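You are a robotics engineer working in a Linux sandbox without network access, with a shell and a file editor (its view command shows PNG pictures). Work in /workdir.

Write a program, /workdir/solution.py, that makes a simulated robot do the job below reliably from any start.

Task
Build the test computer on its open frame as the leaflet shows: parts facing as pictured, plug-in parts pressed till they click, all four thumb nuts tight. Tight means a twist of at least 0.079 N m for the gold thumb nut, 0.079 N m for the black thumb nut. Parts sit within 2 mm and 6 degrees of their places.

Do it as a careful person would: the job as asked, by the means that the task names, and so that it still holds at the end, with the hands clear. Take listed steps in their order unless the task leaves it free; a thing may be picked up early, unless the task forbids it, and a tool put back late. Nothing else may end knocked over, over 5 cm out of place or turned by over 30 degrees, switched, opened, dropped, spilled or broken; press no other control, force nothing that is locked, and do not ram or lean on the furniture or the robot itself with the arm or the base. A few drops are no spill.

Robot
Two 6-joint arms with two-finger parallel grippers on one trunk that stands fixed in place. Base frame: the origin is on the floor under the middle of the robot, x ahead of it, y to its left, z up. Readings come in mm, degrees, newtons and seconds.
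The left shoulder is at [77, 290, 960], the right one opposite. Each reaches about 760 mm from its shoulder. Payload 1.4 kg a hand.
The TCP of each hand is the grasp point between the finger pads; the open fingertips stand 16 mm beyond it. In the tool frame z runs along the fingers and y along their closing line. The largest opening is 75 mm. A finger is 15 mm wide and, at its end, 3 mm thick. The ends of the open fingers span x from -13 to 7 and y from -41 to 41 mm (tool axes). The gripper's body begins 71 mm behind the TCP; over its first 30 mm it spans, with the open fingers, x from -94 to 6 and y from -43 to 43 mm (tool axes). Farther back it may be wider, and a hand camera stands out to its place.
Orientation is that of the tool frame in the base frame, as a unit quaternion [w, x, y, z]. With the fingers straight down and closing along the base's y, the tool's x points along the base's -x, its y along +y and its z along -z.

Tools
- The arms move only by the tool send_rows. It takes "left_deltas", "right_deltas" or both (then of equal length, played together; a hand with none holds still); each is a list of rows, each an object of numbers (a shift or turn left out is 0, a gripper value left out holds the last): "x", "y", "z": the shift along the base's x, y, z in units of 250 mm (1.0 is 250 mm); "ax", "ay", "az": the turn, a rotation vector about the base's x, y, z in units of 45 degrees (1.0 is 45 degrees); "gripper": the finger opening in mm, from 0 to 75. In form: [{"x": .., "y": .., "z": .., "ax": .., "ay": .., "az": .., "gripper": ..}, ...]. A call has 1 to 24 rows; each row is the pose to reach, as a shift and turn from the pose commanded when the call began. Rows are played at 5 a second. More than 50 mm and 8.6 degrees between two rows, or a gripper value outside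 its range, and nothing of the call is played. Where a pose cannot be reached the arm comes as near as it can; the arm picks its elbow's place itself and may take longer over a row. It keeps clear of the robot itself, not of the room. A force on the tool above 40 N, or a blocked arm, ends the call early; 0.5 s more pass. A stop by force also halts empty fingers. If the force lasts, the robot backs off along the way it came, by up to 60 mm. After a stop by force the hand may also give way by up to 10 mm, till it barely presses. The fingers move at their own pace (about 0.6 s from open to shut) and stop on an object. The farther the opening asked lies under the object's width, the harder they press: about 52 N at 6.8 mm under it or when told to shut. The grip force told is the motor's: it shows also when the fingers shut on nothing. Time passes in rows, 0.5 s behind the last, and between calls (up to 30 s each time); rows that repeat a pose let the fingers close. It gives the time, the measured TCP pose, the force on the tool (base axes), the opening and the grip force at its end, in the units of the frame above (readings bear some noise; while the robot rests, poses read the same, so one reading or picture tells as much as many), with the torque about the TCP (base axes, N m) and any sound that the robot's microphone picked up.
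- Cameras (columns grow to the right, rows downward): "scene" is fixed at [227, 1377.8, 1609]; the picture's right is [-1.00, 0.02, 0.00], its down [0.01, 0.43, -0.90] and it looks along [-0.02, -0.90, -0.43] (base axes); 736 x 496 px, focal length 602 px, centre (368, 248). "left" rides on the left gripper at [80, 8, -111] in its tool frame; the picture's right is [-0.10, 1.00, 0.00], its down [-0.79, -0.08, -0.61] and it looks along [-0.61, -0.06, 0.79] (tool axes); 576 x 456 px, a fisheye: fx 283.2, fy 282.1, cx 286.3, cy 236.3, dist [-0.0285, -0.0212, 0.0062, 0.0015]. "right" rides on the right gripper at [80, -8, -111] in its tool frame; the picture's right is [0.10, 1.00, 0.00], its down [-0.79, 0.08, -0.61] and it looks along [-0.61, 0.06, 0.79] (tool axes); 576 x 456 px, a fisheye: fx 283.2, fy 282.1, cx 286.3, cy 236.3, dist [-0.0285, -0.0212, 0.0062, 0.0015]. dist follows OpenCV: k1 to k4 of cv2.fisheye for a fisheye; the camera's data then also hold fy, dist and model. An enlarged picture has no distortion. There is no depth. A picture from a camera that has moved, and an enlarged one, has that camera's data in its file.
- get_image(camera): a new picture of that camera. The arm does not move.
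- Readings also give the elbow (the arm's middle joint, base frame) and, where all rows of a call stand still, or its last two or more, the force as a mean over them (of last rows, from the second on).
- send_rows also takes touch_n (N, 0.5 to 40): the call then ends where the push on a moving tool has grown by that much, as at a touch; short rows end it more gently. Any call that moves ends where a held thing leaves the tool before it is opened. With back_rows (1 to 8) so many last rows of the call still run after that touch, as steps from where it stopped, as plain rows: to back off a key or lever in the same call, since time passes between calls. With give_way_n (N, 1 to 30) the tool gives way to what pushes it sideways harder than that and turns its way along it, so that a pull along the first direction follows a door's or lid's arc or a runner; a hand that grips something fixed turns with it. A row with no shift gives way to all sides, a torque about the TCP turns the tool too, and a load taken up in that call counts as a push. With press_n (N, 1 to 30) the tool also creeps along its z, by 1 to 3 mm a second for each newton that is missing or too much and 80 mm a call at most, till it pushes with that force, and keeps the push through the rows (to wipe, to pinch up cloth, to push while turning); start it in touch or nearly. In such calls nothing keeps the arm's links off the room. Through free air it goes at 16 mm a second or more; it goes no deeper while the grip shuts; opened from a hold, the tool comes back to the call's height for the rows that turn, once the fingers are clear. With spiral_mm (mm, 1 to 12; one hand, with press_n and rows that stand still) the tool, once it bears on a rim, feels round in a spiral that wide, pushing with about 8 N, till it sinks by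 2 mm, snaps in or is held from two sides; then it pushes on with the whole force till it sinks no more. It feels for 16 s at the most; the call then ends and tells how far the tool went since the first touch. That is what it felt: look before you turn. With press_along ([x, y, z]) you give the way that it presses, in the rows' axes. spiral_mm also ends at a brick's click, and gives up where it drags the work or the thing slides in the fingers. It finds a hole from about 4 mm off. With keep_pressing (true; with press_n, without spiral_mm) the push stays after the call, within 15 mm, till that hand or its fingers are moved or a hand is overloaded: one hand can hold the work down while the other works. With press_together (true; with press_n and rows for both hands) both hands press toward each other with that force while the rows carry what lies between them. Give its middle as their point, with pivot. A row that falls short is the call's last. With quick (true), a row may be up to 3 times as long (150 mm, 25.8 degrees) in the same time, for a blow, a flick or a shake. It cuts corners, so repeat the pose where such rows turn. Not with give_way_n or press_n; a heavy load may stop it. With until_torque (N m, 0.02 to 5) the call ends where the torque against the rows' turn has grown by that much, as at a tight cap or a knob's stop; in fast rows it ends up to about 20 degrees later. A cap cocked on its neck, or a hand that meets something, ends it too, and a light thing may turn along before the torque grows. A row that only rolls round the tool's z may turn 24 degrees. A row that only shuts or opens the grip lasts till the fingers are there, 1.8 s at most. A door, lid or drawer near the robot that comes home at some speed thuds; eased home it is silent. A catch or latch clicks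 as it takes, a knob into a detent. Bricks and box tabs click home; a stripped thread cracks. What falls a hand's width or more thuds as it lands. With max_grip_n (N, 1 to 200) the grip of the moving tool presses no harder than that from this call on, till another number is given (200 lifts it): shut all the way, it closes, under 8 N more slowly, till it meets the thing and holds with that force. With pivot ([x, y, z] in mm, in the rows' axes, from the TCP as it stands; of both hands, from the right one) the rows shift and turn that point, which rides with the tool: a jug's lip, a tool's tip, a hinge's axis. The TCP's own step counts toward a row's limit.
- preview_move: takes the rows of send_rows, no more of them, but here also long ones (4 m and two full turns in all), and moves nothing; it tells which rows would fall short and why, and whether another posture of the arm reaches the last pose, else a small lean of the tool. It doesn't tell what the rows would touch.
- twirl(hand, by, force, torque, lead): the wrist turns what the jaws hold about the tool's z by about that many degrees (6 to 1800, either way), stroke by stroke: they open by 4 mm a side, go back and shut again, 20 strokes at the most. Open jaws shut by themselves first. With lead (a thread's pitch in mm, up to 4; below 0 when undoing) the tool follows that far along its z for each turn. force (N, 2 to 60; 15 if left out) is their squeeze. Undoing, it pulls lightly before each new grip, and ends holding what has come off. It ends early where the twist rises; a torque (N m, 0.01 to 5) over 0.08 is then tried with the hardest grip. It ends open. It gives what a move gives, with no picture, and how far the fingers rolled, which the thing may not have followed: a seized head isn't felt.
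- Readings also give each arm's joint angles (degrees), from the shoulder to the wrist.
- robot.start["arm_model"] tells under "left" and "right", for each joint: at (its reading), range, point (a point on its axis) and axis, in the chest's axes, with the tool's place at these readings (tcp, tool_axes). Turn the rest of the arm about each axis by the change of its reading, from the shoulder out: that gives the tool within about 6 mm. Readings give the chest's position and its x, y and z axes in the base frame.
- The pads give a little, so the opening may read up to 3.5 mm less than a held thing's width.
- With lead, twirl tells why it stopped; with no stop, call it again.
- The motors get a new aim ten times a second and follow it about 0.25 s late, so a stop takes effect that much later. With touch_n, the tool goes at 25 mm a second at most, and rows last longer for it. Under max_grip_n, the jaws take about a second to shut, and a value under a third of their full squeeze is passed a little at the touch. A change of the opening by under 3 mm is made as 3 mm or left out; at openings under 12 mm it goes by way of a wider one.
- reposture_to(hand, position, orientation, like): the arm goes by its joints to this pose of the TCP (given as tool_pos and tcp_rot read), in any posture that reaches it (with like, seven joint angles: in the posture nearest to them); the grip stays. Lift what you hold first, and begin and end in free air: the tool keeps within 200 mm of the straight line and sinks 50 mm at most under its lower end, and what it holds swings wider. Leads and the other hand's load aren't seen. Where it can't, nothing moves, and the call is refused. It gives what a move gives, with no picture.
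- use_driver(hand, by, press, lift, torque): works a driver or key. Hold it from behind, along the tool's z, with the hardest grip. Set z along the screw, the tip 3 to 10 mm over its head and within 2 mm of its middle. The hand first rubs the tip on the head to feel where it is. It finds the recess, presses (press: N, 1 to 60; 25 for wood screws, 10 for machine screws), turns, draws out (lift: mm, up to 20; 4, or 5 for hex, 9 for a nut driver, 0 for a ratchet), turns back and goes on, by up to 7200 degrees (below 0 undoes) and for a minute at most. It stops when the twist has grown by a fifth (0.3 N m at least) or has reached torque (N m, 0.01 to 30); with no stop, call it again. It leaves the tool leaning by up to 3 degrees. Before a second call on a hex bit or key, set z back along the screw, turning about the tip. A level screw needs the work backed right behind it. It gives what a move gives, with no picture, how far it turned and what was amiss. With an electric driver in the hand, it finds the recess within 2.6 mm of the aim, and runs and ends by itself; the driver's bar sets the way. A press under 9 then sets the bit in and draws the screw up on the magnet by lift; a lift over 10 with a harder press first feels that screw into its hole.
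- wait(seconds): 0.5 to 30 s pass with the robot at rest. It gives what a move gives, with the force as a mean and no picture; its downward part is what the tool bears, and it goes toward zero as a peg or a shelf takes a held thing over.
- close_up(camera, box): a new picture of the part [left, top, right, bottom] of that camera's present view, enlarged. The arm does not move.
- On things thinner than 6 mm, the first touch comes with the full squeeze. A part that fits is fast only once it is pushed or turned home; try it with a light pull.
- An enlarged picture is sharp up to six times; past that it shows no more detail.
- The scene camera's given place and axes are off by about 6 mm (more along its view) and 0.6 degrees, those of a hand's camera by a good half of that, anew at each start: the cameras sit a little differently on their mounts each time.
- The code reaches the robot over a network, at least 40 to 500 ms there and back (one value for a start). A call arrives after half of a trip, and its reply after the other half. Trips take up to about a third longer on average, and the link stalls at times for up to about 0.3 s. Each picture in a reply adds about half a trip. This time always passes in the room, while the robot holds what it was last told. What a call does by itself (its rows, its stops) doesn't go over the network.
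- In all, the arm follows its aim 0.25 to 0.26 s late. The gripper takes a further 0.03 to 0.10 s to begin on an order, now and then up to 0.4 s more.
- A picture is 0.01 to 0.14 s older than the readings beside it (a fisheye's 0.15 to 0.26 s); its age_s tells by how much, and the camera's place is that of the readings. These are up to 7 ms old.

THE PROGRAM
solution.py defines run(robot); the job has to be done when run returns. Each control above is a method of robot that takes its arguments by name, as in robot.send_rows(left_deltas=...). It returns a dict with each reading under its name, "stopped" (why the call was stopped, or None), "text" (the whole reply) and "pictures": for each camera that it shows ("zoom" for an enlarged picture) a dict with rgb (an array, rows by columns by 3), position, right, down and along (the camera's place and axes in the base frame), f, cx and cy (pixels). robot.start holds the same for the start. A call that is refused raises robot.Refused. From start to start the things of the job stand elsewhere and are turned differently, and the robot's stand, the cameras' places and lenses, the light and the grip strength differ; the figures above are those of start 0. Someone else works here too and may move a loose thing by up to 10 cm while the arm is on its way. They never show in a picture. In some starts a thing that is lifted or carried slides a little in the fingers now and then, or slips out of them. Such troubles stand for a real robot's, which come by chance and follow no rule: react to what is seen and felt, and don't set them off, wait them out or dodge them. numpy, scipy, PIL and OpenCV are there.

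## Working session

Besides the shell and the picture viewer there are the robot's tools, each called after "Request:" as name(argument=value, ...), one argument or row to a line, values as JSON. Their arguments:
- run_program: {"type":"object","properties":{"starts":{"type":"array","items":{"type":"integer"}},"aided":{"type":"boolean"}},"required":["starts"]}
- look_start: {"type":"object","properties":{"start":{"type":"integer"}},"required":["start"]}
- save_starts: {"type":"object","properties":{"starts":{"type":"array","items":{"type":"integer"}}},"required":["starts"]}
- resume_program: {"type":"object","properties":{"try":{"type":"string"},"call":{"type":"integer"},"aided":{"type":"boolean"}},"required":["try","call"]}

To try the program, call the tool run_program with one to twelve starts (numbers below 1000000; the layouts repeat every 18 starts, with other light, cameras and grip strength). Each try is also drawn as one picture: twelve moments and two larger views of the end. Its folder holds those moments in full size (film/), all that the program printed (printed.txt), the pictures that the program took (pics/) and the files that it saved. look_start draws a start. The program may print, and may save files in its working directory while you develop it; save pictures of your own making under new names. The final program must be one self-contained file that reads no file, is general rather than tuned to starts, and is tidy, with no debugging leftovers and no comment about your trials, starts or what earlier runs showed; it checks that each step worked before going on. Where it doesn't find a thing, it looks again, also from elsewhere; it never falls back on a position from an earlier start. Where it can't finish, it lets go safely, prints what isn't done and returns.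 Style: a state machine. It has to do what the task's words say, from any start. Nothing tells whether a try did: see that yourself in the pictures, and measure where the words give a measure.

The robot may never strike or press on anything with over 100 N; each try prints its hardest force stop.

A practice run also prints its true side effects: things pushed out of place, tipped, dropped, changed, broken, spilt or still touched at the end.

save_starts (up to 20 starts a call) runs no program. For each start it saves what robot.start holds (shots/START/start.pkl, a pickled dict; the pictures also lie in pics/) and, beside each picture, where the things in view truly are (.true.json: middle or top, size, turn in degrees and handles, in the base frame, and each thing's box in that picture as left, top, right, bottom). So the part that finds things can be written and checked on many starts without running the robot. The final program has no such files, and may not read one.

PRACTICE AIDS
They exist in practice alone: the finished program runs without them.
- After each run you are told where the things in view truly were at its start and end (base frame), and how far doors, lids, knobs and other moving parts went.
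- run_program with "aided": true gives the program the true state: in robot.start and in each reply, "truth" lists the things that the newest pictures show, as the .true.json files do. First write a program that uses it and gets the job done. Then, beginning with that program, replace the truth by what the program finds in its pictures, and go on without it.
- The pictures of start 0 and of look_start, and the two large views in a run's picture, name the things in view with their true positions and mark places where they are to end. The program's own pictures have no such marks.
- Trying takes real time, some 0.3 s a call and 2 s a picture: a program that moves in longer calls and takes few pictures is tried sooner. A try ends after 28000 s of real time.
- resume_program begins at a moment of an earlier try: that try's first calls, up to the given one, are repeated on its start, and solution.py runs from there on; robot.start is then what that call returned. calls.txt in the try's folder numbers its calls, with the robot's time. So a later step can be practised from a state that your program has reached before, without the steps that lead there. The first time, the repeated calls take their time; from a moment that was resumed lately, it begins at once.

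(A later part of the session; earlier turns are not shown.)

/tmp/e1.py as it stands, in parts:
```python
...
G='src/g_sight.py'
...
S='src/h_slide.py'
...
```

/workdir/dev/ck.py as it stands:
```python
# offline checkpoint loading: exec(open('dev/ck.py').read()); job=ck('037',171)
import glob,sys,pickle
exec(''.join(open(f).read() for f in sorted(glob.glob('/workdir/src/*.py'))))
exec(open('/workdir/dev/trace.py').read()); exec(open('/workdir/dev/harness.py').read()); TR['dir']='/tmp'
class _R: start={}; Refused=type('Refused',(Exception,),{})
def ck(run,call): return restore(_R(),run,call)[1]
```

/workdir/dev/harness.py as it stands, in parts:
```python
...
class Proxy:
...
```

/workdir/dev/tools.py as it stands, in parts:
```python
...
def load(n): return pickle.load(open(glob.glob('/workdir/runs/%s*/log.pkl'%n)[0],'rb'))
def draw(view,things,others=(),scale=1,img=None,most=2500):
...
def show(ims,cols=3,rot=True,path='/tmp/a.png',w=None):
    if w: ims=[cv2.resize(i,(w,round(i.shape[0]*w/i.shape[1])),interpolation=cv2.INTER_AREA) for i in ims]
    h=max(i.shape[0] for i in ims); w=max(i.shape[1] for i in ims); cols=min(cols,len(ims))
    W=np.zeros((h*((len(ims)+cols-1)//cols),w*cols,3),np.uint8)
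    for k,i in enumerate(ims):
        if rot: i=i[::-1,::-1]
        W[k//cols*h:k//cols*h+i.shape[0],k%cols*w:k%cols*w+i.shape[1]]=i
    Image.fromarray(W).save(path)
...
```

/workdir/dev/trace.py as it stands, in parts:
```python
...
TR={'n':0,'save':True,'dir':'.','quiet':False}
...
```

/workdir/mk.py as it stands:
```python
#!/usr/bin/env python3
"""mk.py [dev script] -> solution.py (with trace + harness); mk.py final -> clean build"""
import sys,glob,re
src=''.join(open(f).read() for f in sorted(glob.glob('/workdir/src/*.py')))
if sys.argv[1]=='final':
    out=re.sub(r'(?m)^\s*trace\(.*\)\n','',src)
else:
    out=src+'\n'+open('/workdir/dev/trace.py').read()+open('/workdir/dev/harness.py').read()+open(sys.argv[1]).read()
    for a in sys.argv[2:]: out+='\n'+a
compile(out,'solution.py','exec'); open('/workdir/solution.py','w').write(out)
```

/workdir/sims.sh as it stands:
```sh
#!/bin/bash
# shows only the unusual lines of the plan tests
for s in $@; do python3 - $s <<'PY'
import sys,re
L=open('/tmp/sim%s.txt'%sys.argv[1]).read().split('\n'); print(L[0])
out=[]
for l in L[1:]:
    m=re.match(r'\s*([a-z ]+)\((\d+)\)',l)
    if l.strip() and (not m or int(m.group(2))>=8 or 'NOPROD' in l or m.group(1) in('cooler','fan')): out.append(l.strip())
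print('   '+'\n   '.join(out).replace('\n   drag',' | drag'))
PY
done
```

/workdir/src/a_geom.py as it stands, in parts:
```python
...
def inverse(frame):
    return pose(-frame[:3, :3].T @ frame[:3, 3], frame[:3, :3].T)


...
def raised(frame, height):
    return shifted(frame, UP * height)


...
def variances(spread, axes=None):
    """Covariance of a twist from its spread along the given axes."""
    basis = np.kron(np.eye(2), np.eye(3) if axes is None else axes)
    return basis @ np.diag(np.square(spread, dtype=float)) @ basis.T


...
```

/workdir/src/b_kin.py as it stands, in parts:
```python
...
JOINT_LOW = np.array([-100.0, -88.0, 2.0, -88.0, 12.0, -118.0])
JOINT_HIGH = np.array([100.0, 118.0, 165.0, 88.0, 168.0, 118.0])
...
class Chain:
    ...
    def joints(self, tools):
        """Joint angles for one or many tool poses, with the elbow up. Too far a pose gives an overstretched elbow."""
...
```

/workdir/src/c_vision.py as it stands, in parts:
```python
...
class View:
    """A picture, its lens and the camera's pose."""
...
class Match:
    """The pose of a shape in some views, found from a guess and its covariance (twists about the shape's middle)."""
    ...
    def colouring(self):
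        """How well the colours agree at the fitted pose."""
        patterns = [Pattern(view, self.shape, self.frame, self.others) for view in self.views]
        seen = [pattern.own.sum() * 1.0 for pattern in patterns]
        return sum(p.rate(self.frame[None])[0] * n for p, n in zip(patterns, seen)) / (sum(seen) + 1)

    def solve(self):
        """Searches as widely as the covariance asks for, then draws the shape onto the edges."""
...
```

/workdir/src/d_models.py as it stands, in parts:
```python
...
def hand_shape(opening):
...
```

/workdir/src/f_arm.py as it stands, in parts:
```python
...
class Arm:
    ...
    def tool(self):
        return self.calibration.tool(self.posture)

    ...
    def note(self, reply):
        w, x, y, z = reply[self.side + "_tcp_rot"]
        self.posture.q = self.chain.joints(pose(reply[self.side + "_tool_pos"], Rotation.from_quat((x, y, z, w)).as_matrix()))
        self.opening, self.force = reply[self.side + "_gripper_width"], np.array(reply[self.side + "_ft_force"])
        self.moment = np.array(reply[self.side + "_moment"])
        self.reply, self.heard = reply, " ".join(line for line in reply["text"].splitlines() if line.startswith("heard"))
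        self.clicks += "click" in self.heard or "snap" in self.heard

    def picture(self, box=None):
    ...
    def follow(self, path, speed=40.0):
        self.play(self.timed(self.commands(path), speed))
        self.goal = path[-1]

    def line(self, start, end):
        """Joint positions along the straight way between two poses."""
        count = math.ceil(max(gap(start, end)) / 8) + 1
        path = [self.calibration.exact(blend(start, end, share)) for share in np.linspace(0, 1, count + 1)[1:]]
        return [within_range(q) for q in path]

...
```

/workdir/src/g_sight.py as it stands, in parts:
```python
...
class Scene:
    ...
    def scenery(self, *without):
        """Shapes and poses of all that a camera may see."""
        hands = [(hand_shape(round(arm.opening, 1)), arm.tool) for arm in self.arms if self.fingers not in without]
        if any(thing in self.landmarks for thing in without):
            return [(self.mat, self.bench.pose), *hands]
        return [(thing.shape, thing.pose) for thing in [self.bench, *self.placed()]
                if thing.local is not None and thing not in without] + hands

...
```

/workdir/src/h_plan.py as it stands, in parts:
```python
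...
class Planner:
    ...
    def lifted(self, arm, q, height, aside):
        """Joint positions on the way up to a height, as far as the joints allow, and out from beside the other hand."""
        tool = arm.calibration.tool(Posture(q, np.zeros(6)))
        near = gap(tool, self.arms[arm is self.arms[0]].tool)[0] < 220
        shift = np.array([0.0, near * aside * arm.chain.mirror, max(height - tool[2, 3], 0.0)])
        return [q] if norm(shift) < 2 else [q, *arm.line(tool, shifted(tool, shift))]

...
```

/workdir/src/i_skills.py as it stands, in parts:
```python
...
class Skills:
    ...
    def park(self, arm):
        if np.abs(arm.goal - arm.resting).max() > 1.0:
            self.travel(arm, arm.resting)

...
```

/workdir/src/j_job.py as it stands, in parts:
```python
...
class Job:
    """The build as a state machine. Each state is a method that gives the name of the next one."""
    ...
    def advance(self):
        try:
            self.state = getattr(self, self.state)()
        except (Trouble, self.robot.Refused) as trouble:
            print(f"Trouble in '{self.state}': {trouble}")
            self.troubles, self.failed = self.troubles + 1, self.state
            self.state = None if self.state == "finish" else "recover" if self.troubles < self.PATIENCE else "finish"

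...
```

```bash
cd /workdir; ls runs/047_start18/pics | tail -8; cat dev/tools.py | head -40; sed -n '1,110p' src/c_vision.py
```

```text
294_zoom.json
294_zoom.png
298_zoom.json
298_zoom.png
301_zoom.json
301_zoom.png
309_zoom.json
309_zoom.png
import pickle,glob,os,sys
from PIL import Image
np.set_printoptions(linewidth=200,suppress=True,precision=2)
def load(n): return pickle.load(open(glob.glob('/workdir/runs/%s*/log.pkl'%n)[0],'rb'))
def draw(view,things,others=(),scale=1,img=None,most=2500):
    im=np.clip(view.rgb,0,255).astype(np.uint8) if img is None else img
    if scale!=1 and img is None: im=cv2.resize(im,None,fx=scale,fy=scale,interpolation=cv2.INTER_CUBIC)
    im=np.ascontiguousarray(im)
    for k,(sh,T) in enumerate(things):
        o=Outline(view,sh,T,[t for j,t in enumerate(things) if j!=k]+list(others),most)
        if not len(o.points): continue
        for p,w in zip((view.project(apply(T,o.points))+0.5)*scale-0.5,o.weight):
            cv2.circle(im,(int(round(p[0]*8)),int(round(p[1]*8))),6,(255,0,255) if w==1 else (255,255,0) if w>.5 else (0,255,255),-1,cv2.LINE_AA,3)
    return im
def show(ims,cols=3,rot=True,path='/tmp/a.png',w=None):
    if w: ims=[cv2.resize(i,(w,round(i.shape[0]*w/i.shape[1])),interpolation=cv2.INTER_AREA) for i in ims]
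    h=max(i.shape[0] for i in ims); w=max(i.shape[1] for i in ims); cols=min(cols,len(ims))
    W=np.zeros((h*((len(ims)+cols-1)//cols),w*cols,3),np.uint8)
    for k,i in enumerate(ims):
        if rot: i=i[::-1,::-1]
        W[k//cols*h:k//cols*h+i.shape[0],k%cols*w:k%cols*w+i.shape[1]]=i
    Image.fromarray(W).save(path)
def ortho(view,T,xs,ys,z,res,grid=10):
    """top view of plane z in frame T: up = +x, left = +y"""
    X,Y=np.meshgrid(np.arange(xs[1],xs[0],-res),np.arange(ys[1],ys[0],-res),indexing='ij')
    px=view.project(apply(T,np.stack([X,Y,np.full_like(X,z)],-1)))
    im=np.ascontiguousarray(np.clip(sample(view.rgb,px)*view.shows(px,0)[...,None],0,255).astype(np.uint8))
    if grid:
        for x in range(int(np.ceil(xs[0]/grid))*grid,int(xs[1])+1,grid):
            for y in range(int(np.ceil(ys[0]/grid))*grid,int(ys[1])+1,grid):
                cv2.circle(im,(int(round((ys[1]-y)/res)),int(round((xs[1]-x)/res))),1,(255,255,0),-1)
            cv2.putText(im,str(x),(0,int((xs[1]-x)/res)+3),0,.35,(255,255,0))
        for y in range(int(np.ceil(ys[0]/grid))*grid,int(ys[1])+1,grid): cv2.putText(im,str(y),(int((ys[1]-y)/res)-8,10),0,.35,(255,255,0))
    return im

# -------------------------------------------------------------------- shapes

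class Solid:
    """A convex body between two polygons with parallel sides."""

    def __init__(self, under, over, colour, frame=None, sharp=True):
        frame = np.eye(4) if frame is None else frame
        under, over = apply(frame, under), apply(frame, over)
        count = len(under)
        index = np.arange(count)
        ahead = np.roll(index, -1)
        self.corners = np.vstack([under, over])
        around = under[ahead] - under + over[ahead] - over
        ends = [np.cross(ring[1] - ring[0], ring[2] - ring[1]) for ring in (under, over)]
        normals = unit(np.vstack([np.cross(around, over - under), *ends]))
        bases = np.vstack([under, under[0], over[0]])
        self.normals = normals * np.sign(((bases - self.corners.mean(0)) * normals).sum(1))[:, None]
        self.offsets = (self.normals * bases).sum(1)
        self.edges = np.concatenate([np.stack(pair, 1) for pair in
                                     ((under, under[ahead]), (over, over[ahead]), (under, over))])
        self.faces = np.vstack([np.c_[index, np.full(count, count)], np.c_[index, np.full(count, count + 1)],
                                np.c_[index, np.roll(index, 1)]])
        self.soft = np.r_[np.zeros(2 * count, bool), np.full(count, count > 8)]
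        self.colour = np.full(3, np.nan) if colour is None else np.array(colour, float)
        self.sharp = sharp


def level(outline, z):
    return np.c_[np.asarray(outline, float), np.full(len(outline), z)]


def oblong(xs, ys, z):
    return level([(xs[0], ys[0]), (xs[1], ys[0]), (xs[1], ys[1]), (xs[0], ys[1])], z)


def prism(outline, zs, colour, frame=None, sharp=True):
    return Solid(level(outline, zs[0]), level(outline, zs[1]), colour, frame, sharp)


def box(xs, ys, zs, colour, frame=None, sharp=True):
    return Solid(oblong(xs, ys, zs[0]), oblong(xs, ys, zs[1]), colour, frame, sharp)


def span(middle, width):
    return middle - width / 2, middle + width / 2


def rod(x, y, diameters, zs, colour, frame=None, sides=16, start=0.0, sharp=True):
    angles = np.radians(start) + np.arange(sides) * 2 * np.pi / sides
    circle = np.c_[np.cos(angles), np.sin(angles)] / 2
    under, over = (level((x, y) + circle * d, z) for d, z in zip(np.broadcast_to(diameters, 2), zs))
    return Solid(under, over, colour, frame, sharp)


def wall(xs, ys, zs, colour, inward, bevel=(0.0, 0.0)):
    """A wall whose top is bevelled on the side that inward (x, y) points to. bevel: width and depth."""
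    limits = np.array([xs, ys], float)
    axis = int(inward[1] != 0)
    far = int(inward[axis] > 0)
    outer, inner = limits[axis, 1 - far], limits[axis, far]
    section = [(outer, zs[0]), (inner, zs[0]), (inner, zs[1] - bevel[1]),
               (inner - inward[axis] * bevel[0], zs[1]), (outer, zs[1])]
    if not bevel[0]:
        return box(xs, ys, zs, colour)
    order = [0, 2, 1] if axis == 0 else [2, 0, 1]
    return Solid(*(level(section, end)[:, order] for end in limits[1 - axis]), colour)


def well(x, y, size, zs, thickness, colour, bevel=(0.0, 0.0)):
    """Four walls round a middle. size: their outer measures."""
    xs, ys = span(x, size[0]), span(y, size[1])
    wx, wy = np.broadcast_to(thickness, 2)
    return [wall((xs[0], xs[0] + wx), ys, zs, colour, (1, 0), bevel),
            wall((xs[1] - wx, xs[1]), ys, zs, colour, (-1, 0), bevel),
            wall(xs, (ys[0], ys[0] + wy), zs, colour, (0, 1), bevel),
            wall(xs, (ys[1] - wy, ys[1]), zs, colour, (0, -1), bevel)]


class Shape:
    """A thing made of convex solids."""

    def __init__(self, solids):
        self.solids = solids
        counts = np.array([len(s.offsets) for s in solids])
        self.first = np.r_[0, np.cumsum(counts)[:-1]]
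        self.normals = np.vstack([s.normals for s in solids])
        self.offsets = np.concatenate([s.offsets for s in solids])
        self.colours = np.repeat([s.colour for s in solids], counts, axis=0)
        drawn = [(s, k) for s, k in zip(solids, self.first) if s.sharp] or [(solids[0], 0)]
        self.edges = np.concatenate([s.edges for s, _ in drawn])
        self.faces = np.vstack([s.faces + k for s, k in drawn])
        self.soft = np.concatenate([s.soft for s, _ in drawn])
        self.corners = np.vstack([s.corners for s in solids])
        self.low, self.high = self.corners.min(0), self.corners.max(0)
        self.middle, self.radius = (self.low + self.high) / 2, norm(self.high - self.low) / 2
        self.centres = np.array([s.corners.mean(0) for s in solids])
        self.radii = np.array([np.linalg.norm(s.corners - s.corners.mean(0), axis=1).max() for s in solids])

    def cast(self, origin, rays):
        """Distance along each ray to the shape, and the face that it meets."""
        depth, face = np.full(len(rays), np.inf), np.zeros(len(rays), int)
        toward = self.centres - origin
        near = (toward ** 2).sum(1) - (rays @ toward.T) ** 2 <= self.radii ** 2
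        for k in np.flatnonzero(near.any(0)):
            solid, chosen = self.solids[k], np.flatnonzero(near[:, k])
            slope = rays[chosen] @ solid.normals.T
            slope[slope == 0] = 1e-12
            reach = (solid.offsets - solid.normals @ origin) / slope
            entering = np.where(slope < 0, reach, -np.inf)
```

```bash
cd /workdir; sed -n '150,230p' src/c_vision.py; cat runs/047_start18/pics/309_zoom.json; echo; cat > /tmp/t1.py <<'EOF'
exec(open('/workdir/dev/ck.py').read()); exec(open('/workdir/dev/tools.py').read())
import json
def loadpic(run,name):
    d=json.load(open('/workdir/runs/%s/pics/%s.json'%(run,name))); d['rgb']=np.array(Image.open('/workdir/runs/%s/pics/%s.png'%(run,name)).convert('RGB')); return d
job=ck('047_start18',264); A=job.arms[1]; S=job.scene
v=View(loadpic('047_start18','309_zoom'),gain=A.gain); v.eye=A.eye
C=S.computer; old=ck('047_start18',262).scene.computer.pose
ims=[draw(v,[(C.shape,old)],[(A.load.shape,A.load.pose)])]
for sp in ((6,6,6,1,1,1),(15,15,15,3,3,3)):
    m=Match([v],C.shape,old,variances(sp),[(A.load.shape,A.load.pose),(hand_shape(36.),A.tool)]).solve(); print(m.twist,m.support,m.colouring())
    ims.append(draw(v,[(C.shape,m.frame)],[(A.load.shape,A.load.pose)]))
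show(ims,3,w=440)
EOF
python3 /tmp/t1.py
```

```text
    count = len(flat)
    flat = np.vstack([flat, np.zeros((-count % 512, 2), np.float32)]).reshape(-1, 512, 2)
    values = cv2.remap(image, flat, None, cv2.INTER_LINEAR, borderMode=cv2.BORDER_REPLICATE)
    return values.reshape(-1, *image.shape[2:])[:count].reshape(*np.shape(pixels)[:-1], *image.shape[2:])


def tones(rgb):
    """Brightness and two colour axes that do not change with exposure."""
    logs = np.log(np.maximum(rgb, 0) + 12.0)
    red, green, blue = logs[..., 0], logs[..., 1], logs[..., 2]
    return np.stack([(red + green + blue) / 3, red - blue, green - (red + blue) / 2], -1)


def likeness(seen, expected):
    """How well seen colours agree with expected ones, from 0 to 1; one half where none is expected."""
    want = tones(np.nan_to_num(expected, nan=100.0))
    miss = tones(seen) - want
    slack = 0.13 + 0.3 * np.hypot(want[..., 1], want[..., 2])
    dimming = np.where(miss[..., 0] < 0, 0.62, 0.48)
    value = np.exp(-0.5 * ((miss[..., 0] / dimming) ** 2 + (miss[..., 1] ** 2 + miss[..., 2] ** 2) / slack ** 2))
    return np.where(np.isnan(expected[..., 0]), 0.5, value)


class View:
    """A picture, its lens and the camera's pose."""

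    def __init__(self, picture, eye=None, gain=(1.0, 1.0, 1.0)):
        self.rgb = picture["rgb"].astype(np.float32) * np.float32(gain)
        self.size = np.array(self.rgb.shape[1::-1])
        self.focal = np.array([picture["f"], picture.get("fy", picture["f"])], float)
        self.centre = np.array([picture["cx"], picture["cy"]], float) - 0.5
        self.dist = np.array(picture["dist"], float) if "dist" in picture else None
        axes = np.array([picture["right"], picture["down"], picture["along"]], float).T
        self.read = pose(picture["position"], Rotation.from_matrix(axes).as_matrix())
        self.eye = self.read if eye is None else eye
        self.blurs = {}

    def bent(self, angle):
        square = angle * angle
        k = self.dist
        return angle * (1 + square * (k[0] + square * (k[1] + square * (k[2] + square * k[3]))))

    def project(self, points):
        local = (points - self.eye[:3, 3]) @ self.eye[:3, :3]
        if self.dist is None:
            return local[..., :2] / np.maximum(local[..., 2:], 1.0) * self.focal + self.centre
        off = np.hypot(local[..., :1], local[..., 1:2]) + 1e-9
        return local[..., :2] / off * self.bent(np.arctan2(off, local[..., 2:])) * self.focal + self.centre

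    def rays(self, pixels):
        flat = (np.asarray(pixels, float) - self.centre) / self.focal
        if self.dist is None:
            return unit(np.concatenate([flat, np.ones_like(flat[..., :1])], -1)) @ self.eye[:3, :3].T
        off = np.linalg.norm(flat, axis=-1, keepdims=True) + 1e-9
        angle = off.copy()
        for _ in range(6):
            angle = np.minimum(angle + off - self.bent(angle), 1.5)
        return np.concatenate([flat / off * np.sin(angle), np.cos(angle)], -1) @ self.eye[:3, :3].T

    def on_level(self, pixels, height):
        rays = self.rays(pixels)
        return self.eye[:3, 3] + rays * (height - self.eye[2, 3]) / np.minimum(rays[..., 2:], -1e-3)

    def shows(self, pixels, border=3.0):
        inside = ((pixels > border) & (pixels < self.size - 1 - border)).all(-1)
        if self.dist is not None:
            inside &= np.linalg.norm(pixels - self.centre, axis=-1) < 0.97 * self.focal[0] - border
        return inside

    def grain(self, point):
        """Millimetres to a pixel at a point."""
        across = unit(np.cross(point - self.eye[:3, 3], self.eye[:3, 1]))
        return 1.0 / max(norm(self.project(point + across) - self.project(point)), 1e-3)

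    def blurred(self, sigma):
        sigma = max(0.7, round(sigma * 2) / 2)
        if sigma not in self.blurs:
            self.blurs[sigma] = cv2.GaussianBlur(self.rgb, (0, 0), sigma)
        return self.blurs[sigma]


{"position": [472.1, -22.1, 945.2], "right": [-0.9953, -0.0524, -0.0816], "down": [-0.094, 0.3134, 0.945], "along": [-0.0239, 0.9482, -0.3169], "f": 747.2, "cx": 167.3, "cy": 507.3, "age_s": 0.235}
[13.3  11.93 16.57  1.57 -1.93 -0.15] 0.6136524712174697 0.6322147785096056
[13.33 11.91 16.88  1.8  -2.1  -0.2 ] 0.674395632895526 0.630344877879502
```

View /tmp/a.png

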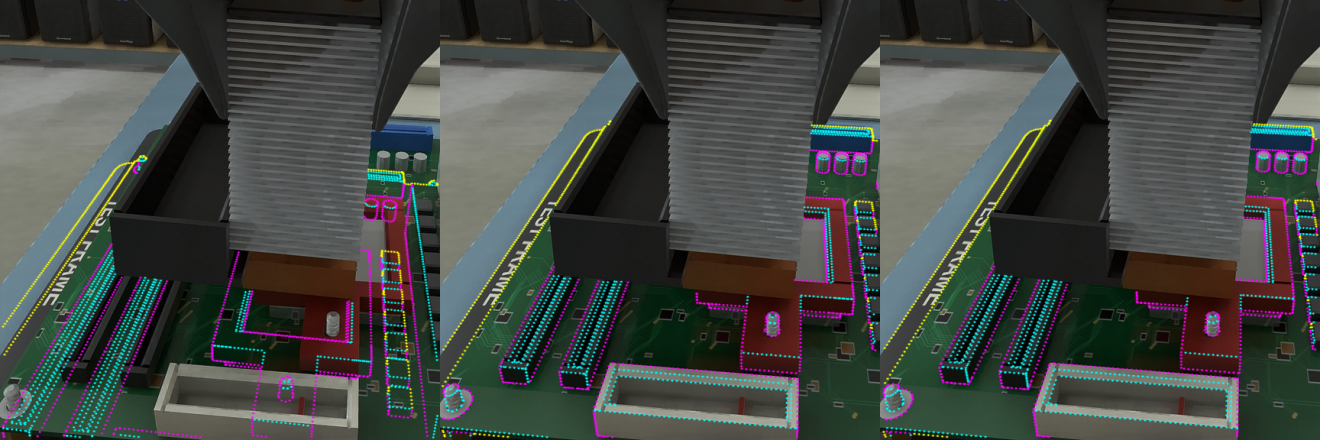

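```bash
cd /workdir; awk '/^def cooler_model/,/^def button_model/' src/d_models.py; awk '/^def card_model/,/^def mat_model/' src/d_models.py | head -20; cat /tmp/so0.txt; ./sims.sh 1 3 4 5 8 10 11 12 13 14 15 17 | cut -c1-330
```

```text
def cooler_model():
    x = CRADLE_AT[0]
    solids = [box((-18.5, 18.5), (-18.5, 18.5), (0, 13), COPPER),
              box((-17.9, 17.9), (-39.9, 39.9), (35.5, 103.8), (140, 142, 143)),
              box((-17.9, 17.9), (-39.9, 39.9), (103.8, 105.8), GREY),
              *well(x, 0, (31.8, 86.6), (26, 46), 3, BLACK, BEVEL), box(span(x, 31.8), (-43.3, 43.3), (26, 28), BLACK)]
    for side in (1, -1):
        solids += [rod(11 * k, side * 26, 6.6, (105.8, 107.9), COPPER, sides=8, start=22.5) for k in (-1, 0, 1)]
        solids.append(box((-14, 14), sorted((side * 9, side * 29)), (13, 35.5), None, sharp=False))
    return Shape(solids)


def fan_model():
    """Origin: the fan's middle. The grille with the bright hub faces -x."""
    solids = [box((-12.5, 12.5), (-40, 40), (-40, 40), (46, 48, 48))]
    for side, hub in ((-1, SILVER), (1, (46, 48, 48))):
        face = pose((12.5 * side, 0, 0), ry(90 * side))
        solids += [rod(0, 0, 75, (0, 0.02), None, face, sharp=False), rod(0, 0, 27.6, (0, 0.5), hub, face, sharp=side < 0)]
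        solids += [rod(i * 35.4, j * 35.4, 6, (0, 0.05), SILVER, face, sides=10) for i in (1, -1) for j in (1, -1)]
    return Shape(solids)


def board_tray_model():
    """Origin: on the bench under the middle of the mainboard."""
    return Shape([box((-192.9, 73), (-104, 104), (0, 4), TRAY), box((-65, 65), (-65, 65), (4, 19.5), None, sharp=False),
                  box(span(-150, 22), span(60, 22), (4, 16), TRAY),
                  *(box(span(-150, 24), span(-35 + side * 28.3, 15.5), (4, 16), TRAY) for side in (1, -1))])


HOLDERS = {"near memory": (-115.2, 30, 8.3, 140, 12), "far memory": (-72.3, 30, 8.3, 140, 12),
           "power": (-93.2, -87.2, 57.3, 15, 13.2), "drive": (32, -33, 77, 14.3, 24.4),
           "card": (52, -97.3, 92, 8.3, 12.3), "fan": (-11.2, 60, 32, 87, 15.8), "cooler": (102, 60, 44, 44, 14.7)}


def rack_model():
    """The tray with the upright holders. Origin: on the bench under its middle."""
    solids = [box((-141, 141), (-119.7, 119.7), (0, 4), TRAY)]
    for x, y, length, width, height in HOLDERS.values():
        solids += well(x, y, (length, width), (4, height), 3, TRAY, BEVEL)
    return Shape(solids)


MAT, BENCH_TOP = (110, 138, 152), 740.0
BENCH_X, BENCH_Y, RACK_AT = (-240.0, 560.0), (-780.0, 175.0), (-51.9, -535.0, 0.0)


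def mat_model():
    """The mat, the leaflet's stand and a keep-out block over other people's things."""
    leaflet = pose((284, -221, 0), rz(-5))
    return Shape([Solid(oblong((-122, 95), (-205, 205), 0), oblong((60, 95), (-205, 205), 270), None, leaflet, sharp=False),
                  box(BENCH_X, (-1600, BENCH_Y[1]), (-30, 0), MAT, sharp=False),
                  box(BENCH_X, (-1600, BENCH_Y[0]), (0, 7), None, sharp=False),
                  box(BENCH_X, (-1600, BENCH_Y[0] - 100), (0, 90), None, sharp=False)])


def trays():
    return [(board_tray_model(), pose()), (rack_model(), pose(RACK_AT))]
def card_model():
    return Shape([box((-72, 70.2), (-0.8, 0.8), (9.3, 68), (128, 60, 62)), box((-42.5, 42.5), (-0.8, 0.8), (0, 9.3), CONTACTS),
                  box((-66, 43.5), (0.8, 15.9), (16.2, 66), BLACK), box((70.2, 71.2), (-1.8, 17), (9.6, 77.4), SILVER),
                  box((57, 70.2), (0.8, 12.1), (24, 52.6), (42, 74, 125))])


CRADLE_AT = (-34.0, 0.0, 28.0)


def cooler_model():
    x = CRADLE_AT[0]
    solids = [box((-18.5, 18.5), (-18.5, 18.5), (0, 13), COPPER),
              box((-17.9, 17.9), (-39.9, 39.9), (35.5, 103.8), (140, 142, 143)),
              box((-17.9, 17.9), (-39.9, 39.9), (103.8, 105.8), GREY),
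              *well(x, 0, (31.8, 86.6), (26, 46), 3, BLACK, BEVEL), box(span(x, 31.8), (-43.3, 43.3), (26, 28), BLACK)]
    for side in (1, -1):
        solids += [rod(11 * k, side * 26, 6.6, (105.8, 107.9), COPPER, sides=8, start=22.5) for k in (-1, 0, 1)]
        solids.append(box((-14, 14), sorted((side * 9, side * 29)), (13, 35.5), None, sharp=False))
    return Shape(solids)

  (missing black nut )
L1 45s frame@[430. 148.]
   heat sink(8): pick w20 l45/69 down@470,-200 l0 l45/59
   button(8): pick w16 r15/70 down@419,-350 l90 r15/114 draw50 draw65 draw35
   gold nut(17): pick w14 r0/94 down@370,10 l0 r0/71
   heat sink(19): pick w20 l45/59 SEAT l45/105 gap7 30N prod l0/103o0=42N | drag cooler [25. -1.] o0 r45/69
   cooler(28): pick w37 r41/35 over r76/135 -> w36 l72/74 SEAT l-15/93 gap7 26N prod l0/76o0=38N
   fan(14): pick w25 r30/74 SEAT r30/47 gap7 prod l0/87o0=43N
   button(20): pick w16 r-15/68 down@380,-320 l21 r54/147
   card(19): pick w17 r60/137 over r36/104 -> w17 l-32/92 SEAT l0/83 gap7 46N prod l0/92o50=38N
L3 60s frame@[480. 148.]
   black nut(9): pick w14 l45/118 down@600,-90 l0 l45/45 draw50 draw65 draw35
   gold nut(8): pick w14 r30/53 SEAT r30/72 gap7 stroke240 tilt0
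   contact frame(8): pick w18 l22/113 SEAT l0/80 gap7
   heat sink(35): pick w20 r30/104 down@630,100 l21 r51/37
   heat sink(11): pick w20 l30/40 SEAT l30/119 gap7 18N prod l0/72o0=41N
   black nut(20): pick w14 r30/62 down@420,10 l21 r11/79
   power module(8): pick w8 r30/121 SEAT r30/48 gap7 18N prod l0/62o17=32N
   memory(10): pick w7 l30/58 SEAT l30/107 gap3 27N prod l0/87o46=49N
   cooler(21): pick w37 r13/60 over r-58/103 -> w36 l-51/79 SEAT l0/69 gap7 30N prod l10/57o30=33N | drag fan [   3. -117.] o54 r0/101 | drag fan [ 40. -15.] o54 r0/104 tip@-167,-654 h90 flip-90 r20/80
   fan(21): pick w25 r45/150 over r48/123 -> w25 l-37/103 SEAT l-15/61 gap7 prod l10/73o28=36N | drag button [-43.  -5.] o0 l45/51
   button(20): pick w16 l45/58 down@450,420 l21 l-24/73
   card(20): pick w17 r60/124 over r36/104 -> w17 l-32/92 SEAT l0/61 gap7 37N prod l0/73o50=32N
L4 44s frame@[433.  48.]
   gold nut(9): pick w14 l30/48 SEAT l30/141 gap7 stroke240 tilt0
   heat sink(10): pick w20 r30/71 SEAT r30/63 gap7 18N prod l0/89o0=41N
   cooler(23): pick w37 r-66/101 over r70/122 -> w36 l-65/91 SEAT l15/72 gap7 31N prod l10/59o30=33N | drag fan [12. 28.] o54 r0/116 tip@-167,-654 h90 flip-90 r20/97
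   fan(22): pick w25 r0/114 down@420,-420 l0 r0/105
   fan(8): pick w25 r15/103 SEAT r15/53 gap7 prod l10/72o28=36N | drag button [-38. -32.] o0 l30/53
   button(35): pick w16 r30/56 down@420,-409 l90 r30/111
   button(19): pick w16 r-30/77 down@420,-420 l21 r39/112
   card(10): pick w17 r30/122 SEAT r30/46 gap7 16N prod l0/81o50=39N
L5 65s frame@[484. 101.]
   gold nut(17): pick w14 l15/73 down@460,-20 l21 l15/79
   heat sink(21): pick w20 r45/139 SEAT r45/46 gap3 13N prod l0/67o0=39N
   black nut(12): pick w14 r30/118 SEAT r30/43 gap7 stroke230 tilt10
   memory(8): pick w7 r15/91 SEAT r15/49 gap3 21N prod l0/80o46=44N | drag cooler [ 27. -18.] o0 r-45/58 | drag cooler [ 15. -45.] o0 r55/66 | drag cooler [ -5. -90.] o0 r55/61
   cooler(25): pick w37 r76/58 over r-43/87 -> w36 l77/133 SEAT l0/51 gap7 32N prod l0/59o0=28N
   fan(19): pick w25 r45/59 SEAT r45/65 gap7 prod l10/63o28=34N
   button(22): pick w16 r45/111 down@470,-360 l21 r-24/93
   card(20): pick w17 r60/126 over r36/104 -> w17 l-32/92 SEAT l0/58 gap7 36N prod l0/68o50=33N
L8 30s frame@[487.  12.]
   button(9): pick w16 r15/78 down@540,-490 l90 r15/63 draw65 draw65 | drag gold nut [-73.   3.] o0 l55/44
   gold nut(19): pick w14 l45/63 SEAT l45/68 gap7 stroke240 tilt0
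   processor(10): pick w40 l15/96 SEAT l15/46 gap5
   heat sink(9): pick w20 r30/128 SEAT r30/57 gap7 18N prod l0/60o0=32N
   black nut(23): pick w14 r15/66 down@470,-140 l0 r15/92
   black nut(8): pick w14 l30/49 SEAT l30/83 gap7 stroke230 tilt10 | drag black nut [-60.  29.] o0 l55/44
   black nut(19): pick w14 l45/53 SEAT l45/74 gap7 stroke160 tilt20
   cooler(24): pick w37 r13/79 over r-57/95 -> w36 l76/148 SEAT l-15/68 gap7 17N prod l20/50o0=21N
   fan(11): pick w25 r30/54 SEAT r30/60 gap7 prod l20/53o0=26N
   button(20): pick w16 r45/108 down@470,-460 l21 r-24/96
   card(10): pick w17 r30/90 SEAT r30/46 gap7 15N prod l0/48o50=31N
L10 35s frame@[431. 156.]
   heat sink(16): pick w20 r0/112 down@380,10 l0 r0/68
   black nut(11): pick w14 r30/124 SEAT r30/49 gap7 stroke240 tilt0
   cooler(23): pick w37 r17/48 over r80/142 -> w36 l66/100 SEAT l0/92 gap7 28N prod l0/76o0=39N
   fan(10): pick w25 l15/45 SEAT l15/98 gap7 prod l0/87o0=44N
   card(20): pick w17 r60/149 over r36/104 -> w17 l-32/92 SEAT l0/86 gap7 47N prod l0/93o50=39N
L11 32s frame@[451.   9.]
   processor(8): pick w40 l15/125 SEAT l15/64 gap5
   heat sink(12): pick w20 r30/41 SEAT r30/69 gap7 19N prod l0/66o0=38N | drag cooler [ 40. -22.] o0 r30/81 | drag cooler [ 10. -40.] o0 r-30/66 | drag cooler [ -5. -50.] o0 r-30/54 | drag cooler [-20. -30.] o0 r-30/57 | drag cooler [-60. -15.] o0 r30/61 | drag cooler [-85.   0.] o0 r-15/61
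   cooler(25): pick w37 r10/49 over r-57/95 -> w36 l76/148 SEAT l-15/79 gap7 18N prod l20/52o0=27N
   fan(7): pick w25 r15/95 SEAT r15/59 gap7 prod l10/53o28=32N
   button(20): pick w16 r-30/139 down@380,-140 l21 r39/123
   card(8): pick w17 r30/120 SEAT r30/56 gap7 16N prod l0/65o50=34N
L12 45s frame@[438.  93.]
   drag button [-55.  -4.] o0 r15/48
   button(12): pick w16 r0/42 down@402,-347 l90 r0/104 draw50 draw50
   gold nut(16): pick w14 r30/108 SEAT r30/42 gap7 stroke240 tilt0
   heat sink(16): pick w20 r30/113 SEAT r30/39 gap5 16N prod l0/94o0=40N
   cooler(30): pick w37 r64/57 over r-68/84 -> w36 l67/117 SEAT l-15/88 gap7 22N prod l10/67o30=34N
   fan(11): pick w25 r30/77 SEAT r30/60 gap7 prod l10/79o28=38N
   button(22): pick w16 r0/105 down@380,-380 l21 r69/136
   card(19): pick w17 r60/139 over r36/104 -> w17 l-32/92 SEAT l0/77 gap7 42N prod l0/84o50=37N
L13 54s frame@[429. 106.]
   heat sink(18): pick w20 r30/84 SEAT r30/35 gap5 17N prod l0/99o0=44N
   black nut(8): pick w14 r30/118 SEAT r30/65 gap7 stroke240 tilt0
   cooler(23): pick w37 r71/57 over r-58/94 -> w36 l77/129 SEAT l0/70 gap7 37N prod l10/73o30=36N | drag fan [ 2. 21.] o54 r0/95 | drag fan [-2.  7.] o54 r0/95 tip@-111,-654 h90 flip-90 r20/71
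   fan(22): pick w25 r45/149 over r48/123 -> w25 l-37/103 SEAT l-15/63 gap7 prod l0/77o0=42N
   button(20): pick w16 r-15/103 down@440,-360 l21 r54/150
   card(19): pick w17 r60/139 over r36/104 -> w17 l-32/92 SEAT l0/86 gap7 46N prod l0/91o50=41N
L14 67s frame@[439. 184.]
   black nut(8): pick w14 l45/140 down@470,-150 l0 l45/78 draw65 draw65 draw35
   gold nut(9): pick w14 l-15/45 SEAT l-15/96 gap7 stroke240 tilt0
   gold nut(9): pick w14 r30/63 SEAT r30/79 gap7 stroke240 tilt0
   heat sink(10): pick w20 l30/63 SEAT l30/133 gap7 19N prod l0/104o0=43N
   black nut(12): pick w14 l30/43 SEAT l30/121 gap7 stroke240 tilt0
   black nut(17): pick w14 r45/126 SEAT r45/60 gap7 stroke240 tilt0
   power module(8): pick w8 r30/129 SEAT r30/49 gap7 18N prod l0/82o17=38N | drag cooler [ 42. -22.] o0 r55/74 | drag cooler [ 15. -45.] o0 r55/59 | drag cooler [   0. -125.] o0 r45/52 | drag cooler [-25. -45.] o0 r45/56 | drag cooler [-35. -15.] o0 r-30/52 | drag cooler [-125.   -5.] o0 r15/52 | drag cooler [-65.  -5.] o0 r15/9
   cooler(20): pick w37 r0/55 over r-58/103 -> w36 l-51/79 SEAT l0/90 gap7 33N prod l0/77o0=39N
   fan(20): pick w25 r45/65 SEAT r45/53 gap7 prod l0/88o0=44N
   card(19): pick w17 r60/133 over r36/104 -> w17 l-32/92 SEAT l0/85 gap7 47N prod l0/93o50=39N
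L15 66s frame@[438.  37.]
   drag black nut [-120.    6.] o0 r30/73
   heat sink(10): pick w20 r30/119 SEAT r30/54 gap7 19N prod l0/84o0=38N
   black nut(9): pick w14 r30/114 SEAT r30/61 gap7 stroke240 tilt0
   black nut(8): pick w14 r15/64 SEAT r15/65 gap7 stroke230 tilt10
   cooler(18): pick w3 r45/96 SEAT r45/79 gap3 18N prod l10/52o30=32N | drag fan [-36. -70.] o0 r55/53 | drag fan [-30. -60.] o0 r45/51 | drag fan [-20. -70.] o0 r45/46 | drag fan [-30. -30.] o54 r55/53 | drag fan [-40. -10.] o54 r45/60 | drag fan [-125.    0.] o54 r30/53 | drag fan [-55.   5.] o54 r0/72 tip@-111,-654 h90 flip-9
   fan(21): pick w25 r0/80 down@460,-420 l0 r0/93
   fan(7): pick w25 r15/91 SEAT r15/56 gap7 prod l10/67o28=35N | drag button [-10.  38.] o0 r30/56 | drag button [-5. 40.] o0 r30/60 | drag button [-40.  10.] o0 r30/54 | drag button [-85.   0.] o0 r30/62
   button(35): pick w16 r0/48 down@430,-420 l90 r0/98
   button(19): pick w16 r-30/108 down@390,-460 l21 r39/121
   card(15): pick w17 r45/125 SEAT r45/59 gap7 14N prod l0/74o50=35N
L17 45s frame@[433.  56.]
   button(12): pick w16 r30/62 down@539,-210 l90 r30/95 | drag fan [14. 36.] o54 r0/94 | drag fan [ 5. 95.] o54 l0/89 | drag fan [22. 33.] o54 l0/103 tip@-167,-104 h90 flip0 l-20/73 draw35 draw65 draw50
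   heat sink(10): pick w20 r30/114 SEAT r30/60 gap7 18N prod l0/90o0=42N | drag black nut [-18.  11.] o0 l55/55
   black nut(18): pick w14 r45/48 SEAT r45/99 gap7 stroke230 tilt10
   cooler(28): pick w37 r77/96 over r-53/81 -> w36 l67/114 SEAT l-15/96 gap7 18N prod l10/61o30=33N
   fan(5): pick w25 l0/104 SEAT l0/73 gap7 prod l10/73o28=36N
   button(34): pick w16 r15/69 down@430,-399 l90 r15/105
   button(19): pick w16 r-30/76 down@430,-410 l21 r39/117
   card(9): pick w17 r30/108 SEAT r30/47 gap7 15N prod l0/84o50=40N
```

```bash
cd /workdir; awk '/checkpoint .* deliver fan/{f=1} f' runs/047_start24/printed.txt | cut -c1-150 | head -62;  grep -n -B14 -A3 "inspect \[0.46 0.07\]" runs/047_start24/printed.txt | cut -c1-150
```

```text
== checkpoint 581 deliver fan t=1183 real=1257
151 meas frame         BAD q0.24 s0.22 c0.26 n214 su1.0 tw[-0.3 -0.5 -0.9 -0.2 -0.   0.1] @[452.7  49.8 739.2]
152 meas fan           ok  q0.61 s0.61 c0.61 n338 su0.9 tw[-0.1  0.8  0.3  0.6  0.3 -0. ] @[437.9  61.  883.2]
Trouble in 'deliver': the computer is not where it was
== checkpoint 584 recover fan t=1192 real=1270
== checkpoint 585 search fan t=1195 real=1272
153 iden frame         ok  q0.71 s0.72 c0.71 n423 su6.2 tw[ 38.7  40.8   0.   -0.1   0.5 -32.8] @[452.2  49.5 740. ]
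choose fan deliver right 4.63 38.4 [ 0.01  0.49 -0.87] [435.73  57.64 837.91]
== checkpoint 588 deliver fan t=1203 real=1284
154 meas frame         ok  q0.65 s0.64 c0.65 n236 su6.1 tw[ 6.1  4.1  8.9  0.8 -1.  -0. ] @[460.3  54.5 748.9]
155 meas fan*          ok  q0.69 s0.61 c0.79 n349 su2.7 tw[-1.9  0.1  1.7 -1.9  1.9  1.1] @[427.1  54.3 873.9]
156 meas frame*        ok  q0.64 s0.63 c0.65 n219 su5.0 tw[-4.1 -3.7 -4.4 -0.6  0.5  0. ] @[449.   44.8 735.9]
157 meas fan           ok  q0.72 s0.65 c0.80 n368 su0.5 tw[-0.1 -0.1  0.  -0.1  0.3  0.1] @[437.1  59.3 862.1]
hover [3.09 3.42] 23.57 24.76 [ 0.    0.17 -0.72  0.38  0.04 -0.01]
hover [ 1.15 -0.26] 18.59 18.83 [-0.02 -0.02 -0.45  0.6  -0.2   0.18]
lower [1.63 0.84] [15.78 16.14] [ 0.1 -0.1 -1.1] 
bear 4.0 [1.52 0.76] [11.   11.61] [ 0.7  2.1 -0.3] 
lower [2.  0.5] [4.82 5.02] [-0.6  0.7 -1. ] 
== checkpoint 601 check fan t=1236 real=1328
158 meas frame         ok  q0.67 s0.63 c0.71 n287 su1.6 tw[-0.1  1.2 -0.4  0.   0.   0. ] @[451.3  48.9 739.7]
159 meas fan           ok  q0.81 s0.80 c0.83 n346 su2.0 tw[ 0.1  0.1  1.9 -0.1  0.2 -0.4] @[434.4  57.  839.9]
inspect [-0.39  0.23] 1.7 1.89
choose card pick right 16.46 30.1 [ 0.7  -0.02 -0.71] [ 503.07 -339.71  744.07]
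== checkpoint 603 pick card t=1237 real=1335
160 meas card          ok  q0.66 s0.70 c0.61 n360 su3.2 tw[ 0.6 -0.6 -1.2  1.1 -0.2 -0.3] @[ 503.8 -339.5  742.7]
161 meas card          ok  q0.67 s0.80 c0.57 n159 su1.5 tw[ 0.9  0.3 -0.6  0.2 -0.   0. ] @[ 504.5 -339.2  743.2]
close_on miss [-0.01  0.13  0.37]
gripped 16.3 16.7
choose card deliver right 12.95 30.1 [ 0.7  -0.01 -0.71] [469.28 144.04 762.67]
== checkpoint 611 deliver card t=1258 real=1356
witness [ -9.26  24.83  94.9   56.77  65.8  -83.13]
162 meas frame         ok  q0.59 s0.57 c0.61 n419 su2.8 tw[ 4.   1.   1.1  0.2 -0.3  0.1] @[456.   49.4 741.2]
163 meas card          ok  q0.60 s0.77 c0.47 n137 su0.7 tw[ 0.2 -0.2  0.4  0.5 -0.1  0.1] @[465.9 145.2 786.8]
164 meas frame         ok  q0.51 s0.52 c0.51 n182 su2.3 tw[ 1.5  2.4 -0.3  0.2  0.  -0.1] @[455.   51.3 739.8]
165 meas card          ok  q0.53 s0.50 c0.56 n705 su0.5 tw[ 0.2  0.3  0.   0.  -0.   0.1] @[466.7 146.3 787. ]
166 meas frame*        ok  q0.59 s0.56 c0.63 n405 su0.9 tw[-1.9  2.1  0.2 -0.1  0.1  0.3] @[451.9  51.6 740.3]
167 meas card          ok  q0.61 s0.70 c0.53 n143 su0.7 tw[-0.  -0.1 -0.1 -0.1  0.1 -0.1] @[470.8 147.1 778.7]
168 meas frame         ok  q0.50 s0.54 c0.45 n172 su3.6 tw[ 1.8 -1.3  0.4 -0.1 -0.1 -0.1] @[453.8  50.3 740.6]
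169 meas card          ok  q0.52 s0.49 c0.55 n617 su1.5 tw[ 1.4 -0.8 -0.5 -0.2 -0.1 -0.1] @[472.6 145.6 778.4]
hover [ 1.65 -0.69] 15.7 15.96 [-0.04  0.35  0.23 -0.38  0.31 -0.08]
hover [-1.79 -1.93] 9.42 10.06 [ 0.07  0.44 -1.13  0.44  0.39  0.24]
hover [-0.3  -0.73] 10.91 11.18 [-0.04  0.42 -1.2   0.95 -0.12  0.16]
lower [0.63 2.23] [10.61 11.1 ] [-1.5 -1.1 -0.7] 
bear 4.0 [-1.05  2.53] [9.1  9.48] [ 0.1 -0.6  1.6] 
stir [-1.65 -0.92] [0.8 1.8] [-0.3 -0.2 -0.3] 
lower [ 0.18 -0.64] [1.1 1.1] [-0.8 -0.1 -1.1] 
bear 6.0 [-1.82 -0.28] [0.77 1.13] [-0.9 -1.2  3.1] 
bear 12.0 [-3.58 -0.73] [-1.29 -0.18] [ 0.2  0.9 10.8] 
bear 13.51 [-4.69 -1.34] [-2.51 -1.22] [-0.5 -1.4 11. ] 
== checkpoint 631 check card t=1313 real=1441
170 meas frame         ok  q0.55 s0.57 c0.53 n296 su1.8 tw[-1.4  0.4 -1.  -0.1  0.2  0.2] @[451.5  51.  739.1]
171 meas card*         ok  q0.49 s0.55 c0.45 n582 su1.7 tw[-0.1  3.6 -2.2 -6.2 -2.4 -0.1] @[472.1 146.2 764.5]
172 meas frame         ok  q0.51 s0.53 c0.50 n162 su1.3 tw[-0.   0.4 -0.1 -0.   0.  -0.1] @[452.9  51.1 740.1]
173 meas card          ok  q0.52 s0.56 c0.49 n624 su1.6 tw[-1.1 -0.2  0.8  0.1  0.4  0. ] @[470.9 146.  765.3]
inspect [ 0.13 -0.55] 0.77 4.18
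== checkpoint 634 press card t=1314 real=1446
174 meas frame         ok  q0.59 s0.67 c0.51 n201 su2.3 tw[-0.5  0.6  0.5  0.4 -0.1 -0.1] @[452.7  51.8 740.7]
175 meas card          ok  q0.53 s0.56 c0.51 n578 su1.7 tw[-0.2 -0.6 -0.5  0.   0.   0.2] @[470.9 145.6 765. ]
press 14.0 [-1.06 -1.87  0.13] [-0.48  0.52  0.09] [ 1.7  1.2 12.2] 
press 21.0 [-1.1  -2.53 -1.35] [-0.73  0.28 -0.06] [-1.4  3.1 18.8] 
press 27.0 [-1.16 -2.53 -2.32] [-0.88  0.59 -0.04] [-1.2  4.3 24.2] 
press 31.0 [-1.27 -3.01 -3.3 ] [-0.96  0.51 -0.03] [-1.7  5.2 28. ] 
109-== checkpoint 156 deliver contact frame t=244 real=294
110-055 meas frame         ok  q0.65 s0.64 c0.67 n202 su1.1 tw[ 0.  -1.2 -0.4 -0.2 -0.  -0. ] @[452.5  49.7 739.7]
111-056 meas contact frame ok  q0.67 s0.72 c0.62 n246 su1.4 tw[-0.4 -0.6  0.6  0.2  0.4 -0.7] @[470.5  61.2 803.2]
112-057 meas frame         ok  q0.62 s0.61 c0.63 n154 su1.0 tw[ 0.2  0.2 -0.2  0.1 -0.   0. ] @[452.7  51.  739.9]
113-058 meas contact frame ok  q0.67 s0.74 c0.61 n254 su0.4 tw[0.  0.  0.1 0.  0.1 0. ] @[470.5  59.  787.8]
114-hover [1.89 0.56] 19.34 19.84 [ 0.19  0.31  0.11 -0.05 -0.03  0.42]
115-hover [ 1.72 -0.26] 17.91 18.32 [0.09 0.1  0.19 0.01 0.05 0.42]
116-hover [-0.32  1.04] 17.28 17.54 [ 0.06  0.06  0.11 -0.31 -0.07 -0.17]
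117-lower [-0.72  0.11] [10.86 11.13] [ 0.8 -0.4  0.7] 
118-lower [-0.51 -0.59] [4.94 5.15] [ 1.  -2.2  4.7] 
119-bear 5.0 [-0.42  0.39] [4.54 5.01] [ 1.4 -0.4  4.6] 
120-== checkpoint 168 check contact frame t=268 real=322
121-059 meas frame         ok  q0.60 s0.58 c0.61 n295 su1.5 tw[ 0.1 -0.1  0.4  0.1 -0.  -0.2] @[452.6  50.7 740.5]
122-060 meas contact frame ok  q0.68 s0.67 c0.70 n591 su4.9 tw[ 0.1  0.6  2.8 -0.3 -4.2  0.2] @[469.3  58.9 770.9]
123:inspect [0.46 0.07] 0.06 4.21
124-Trouble in 'check': the contact frame does not sit right
125-== checkpoint 170 recover contact frame t=270 real=325
126-choose contact frame pick left 5.59 31.4 [ 0.07 -0.   -1.  ] [469.14  58.45 770.25]
```

```bash
cd /workdir; cat >> dev/ck.py <<'EOF'
exec(open('/workdir/dev/tools.py').read())
import json
def loadpic(run,name):
    d=json.load(open('/workdir/runs/%s/pics/%s.json'%(run,name))); d['rgb']=np.array(Image.open('/workdir/runs/%s/pics/%s.png'%(run,name)).convert('RGB')); return d
def pics(run): return sorted((os.path.basename(f)[:-5] for f in glob.glob('/workdir/runs/%s/pics/*.json'%run) if 'true' not in f),key=lambda n:int(n.split('_')[0]))
EOF
cat > /tmp/t1.py <<'EOF'
exec(open('/workdir/dev/ck.py').read())
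run='047_start24'; job=ck(run,581); A=job.arms[1]; S=job.scene; C=S.computer
print(pics(run)[-22:])
for n in pics(run)[-22:-13]:
    p=loadpic(run,n); v=View(p,gain=A.gain); A.posture.q=A.chain.joints(v.read@inverse(A.calibration.mount)); v.eye=A.eye
    m=Match([v],C.shape,C.pose,variances((8,8,8,1.5,1.5,1.5)),[(A.load.shape,A.load.pose),(hand_shape(25.),A.tool)]).solve(); print(n,p['age_s'],A.posture.q,m.twist,round(m.support,2))
job=ck('047_start18',264); A=job.arms[1]
for q in A.line(A.tool,raised(A.tool,45)): print(A.chain.tool(q)[:3,3])
EOF
python3 /tmp/t1.py; sed -n '580,592p' runs/047_start24/calls.txt
```

```text
['618_zoom', '621_zoom', '626_zoom', '635_zoom', '638_zoom', '644_zoom', '648_left', '653_zoom', '655_zoom', '664_zoom', '667_zoom', '670_zoom', '676_zoom', '677_zoom', '679_zoom', '680_zoom', '695_zoom', '696_zoom', '699_zoom', '715_zoom', '717_zoom', '731_zoom']
618_zoom 0.208 [-7.18 34.74 84.1  63.74 91.51 -1.03] [0. 0. 0. 0. 0. 0.] 0.0
621_zoom 0.197 [-7.04 39.81 89.49 53.61 91.73 -0.94] [0. 0. 0. 0. 0. 0.] 0.0
626_zoom 0.217 [-12.43  49.12  68.15  65.14  92.65 -97.93] [0. 0. 0. 0. 0. 0.] 0.0
635_zoom 0.212 [ -1.68  43.69  68.56  68.81 122.34  92.08] [0. 0. 0. 0. 0. 0.] 0.0
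638_zoom 0.225 [ -5.57  46.42  74.53  57.93 121.67  87.84] [0. 0. 0. 0. 0. 0.] 0.0
644_zoom 0.212 [ 36.07  45.04  54.48  62.23  67.28 -43.9 ] [22.05 16.04 29.19  2.3  -3.38  0.07] 0.67
648_left 0.219 [40.55 66.41  9.79 95.62 93.5  33.93] [-30.62 -23.99   1.23   1.42  -2.02   5.09] 0.68
653_zoom 0.195 [ 36.19  44.48  55.77  62.45  67.63 -44.27] [ 6.92  2.95  9.19  0.53 -0.86  0.04] 0.67
655_zoom 0.2 [ 35.86  42.61  63.87  53.26  67.45 -43.33] [ 1.82 -0.92  2.53 -0.15  0.03  0.13] 0.63
[469.3  105.64 904.31]
[469.29 105.56 910.68]
[460.6   97.97 894.81]
[458.33  95.93 900.15]
[455.99  93.85 905.42]
[453.6   91.71 910.61]
[451.15  89.53 915.72]
580 1180.2 s send_rows
581 1182.9 s send_rows
582 1188.8 s send_rows
583 1192.4 s send_rows
584 1192.5 s close_up
585 1194.8 s send_rows
586 1199.8 s send_rows
587 1203.3 s send_rows
588 1203.5 s get_image
589 1209.3 s send_rows
590 1215.0 s send_rows
591 1215.8 s send_rows
592 1216.0 s close_up
```

```bash
cd /workdir; cat > dev/x_stretch.py <<'EOF'
def fixed_range(q):
    short=max(24-q[2],0.0); q=q+np.array([0,-min(short,10.2)/2,short,min(short,10.2)/2-short,0,0])
    return np.clip(q,JOINT_LOW,JOINT_HIGH)
def run(robot):
    robot=Proxy(robot); job=Job(robot); TR['save']=False; TR['quiet']=True
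    job.advance(); S=job.scene; K=job.skills; A=job.arms[1]; C=S.computer; TR['quiet']=False
    K.park(job.arms[0])
    def look(tag):
        v=A.picture([150,60,430,340]); m=Match([v],C.shape,C.pose,variances((8,8,8,1.5,1.5,1.5)),S.scenery(C)).solve(); print(tag,'t',robot.t,A.posture.q,'aim',A.aim,m.twist,round(m.support,2))
    for variant in ('old','old','new','new'):
        if variant=='new': G['within_range']=fixed_range
        for q in (np.array([36.,45,54.5,62,67,-44]),np.array([38.,58,36,60,67,-44])):
            A.follow([A.resting])
            fall=K.planner.lifted(A,q,1010,0); print(variant,'fall',np.array(fall[::-1])[:,1:4].round(0).tolist())
            A.follow(fall[::-1],30.); print(A.posture.q,A.force)
            look('first'); look('second'); A.note(robot.wait(seconds=2)); look('third')
            try: A.follow(fall[1:],20.)
            except Trouble as e: print(e)
            print('up',A.posture.q,A.aim)
EOF
./mk.py dev/x_stretch.py
```

```text
(no output)
```

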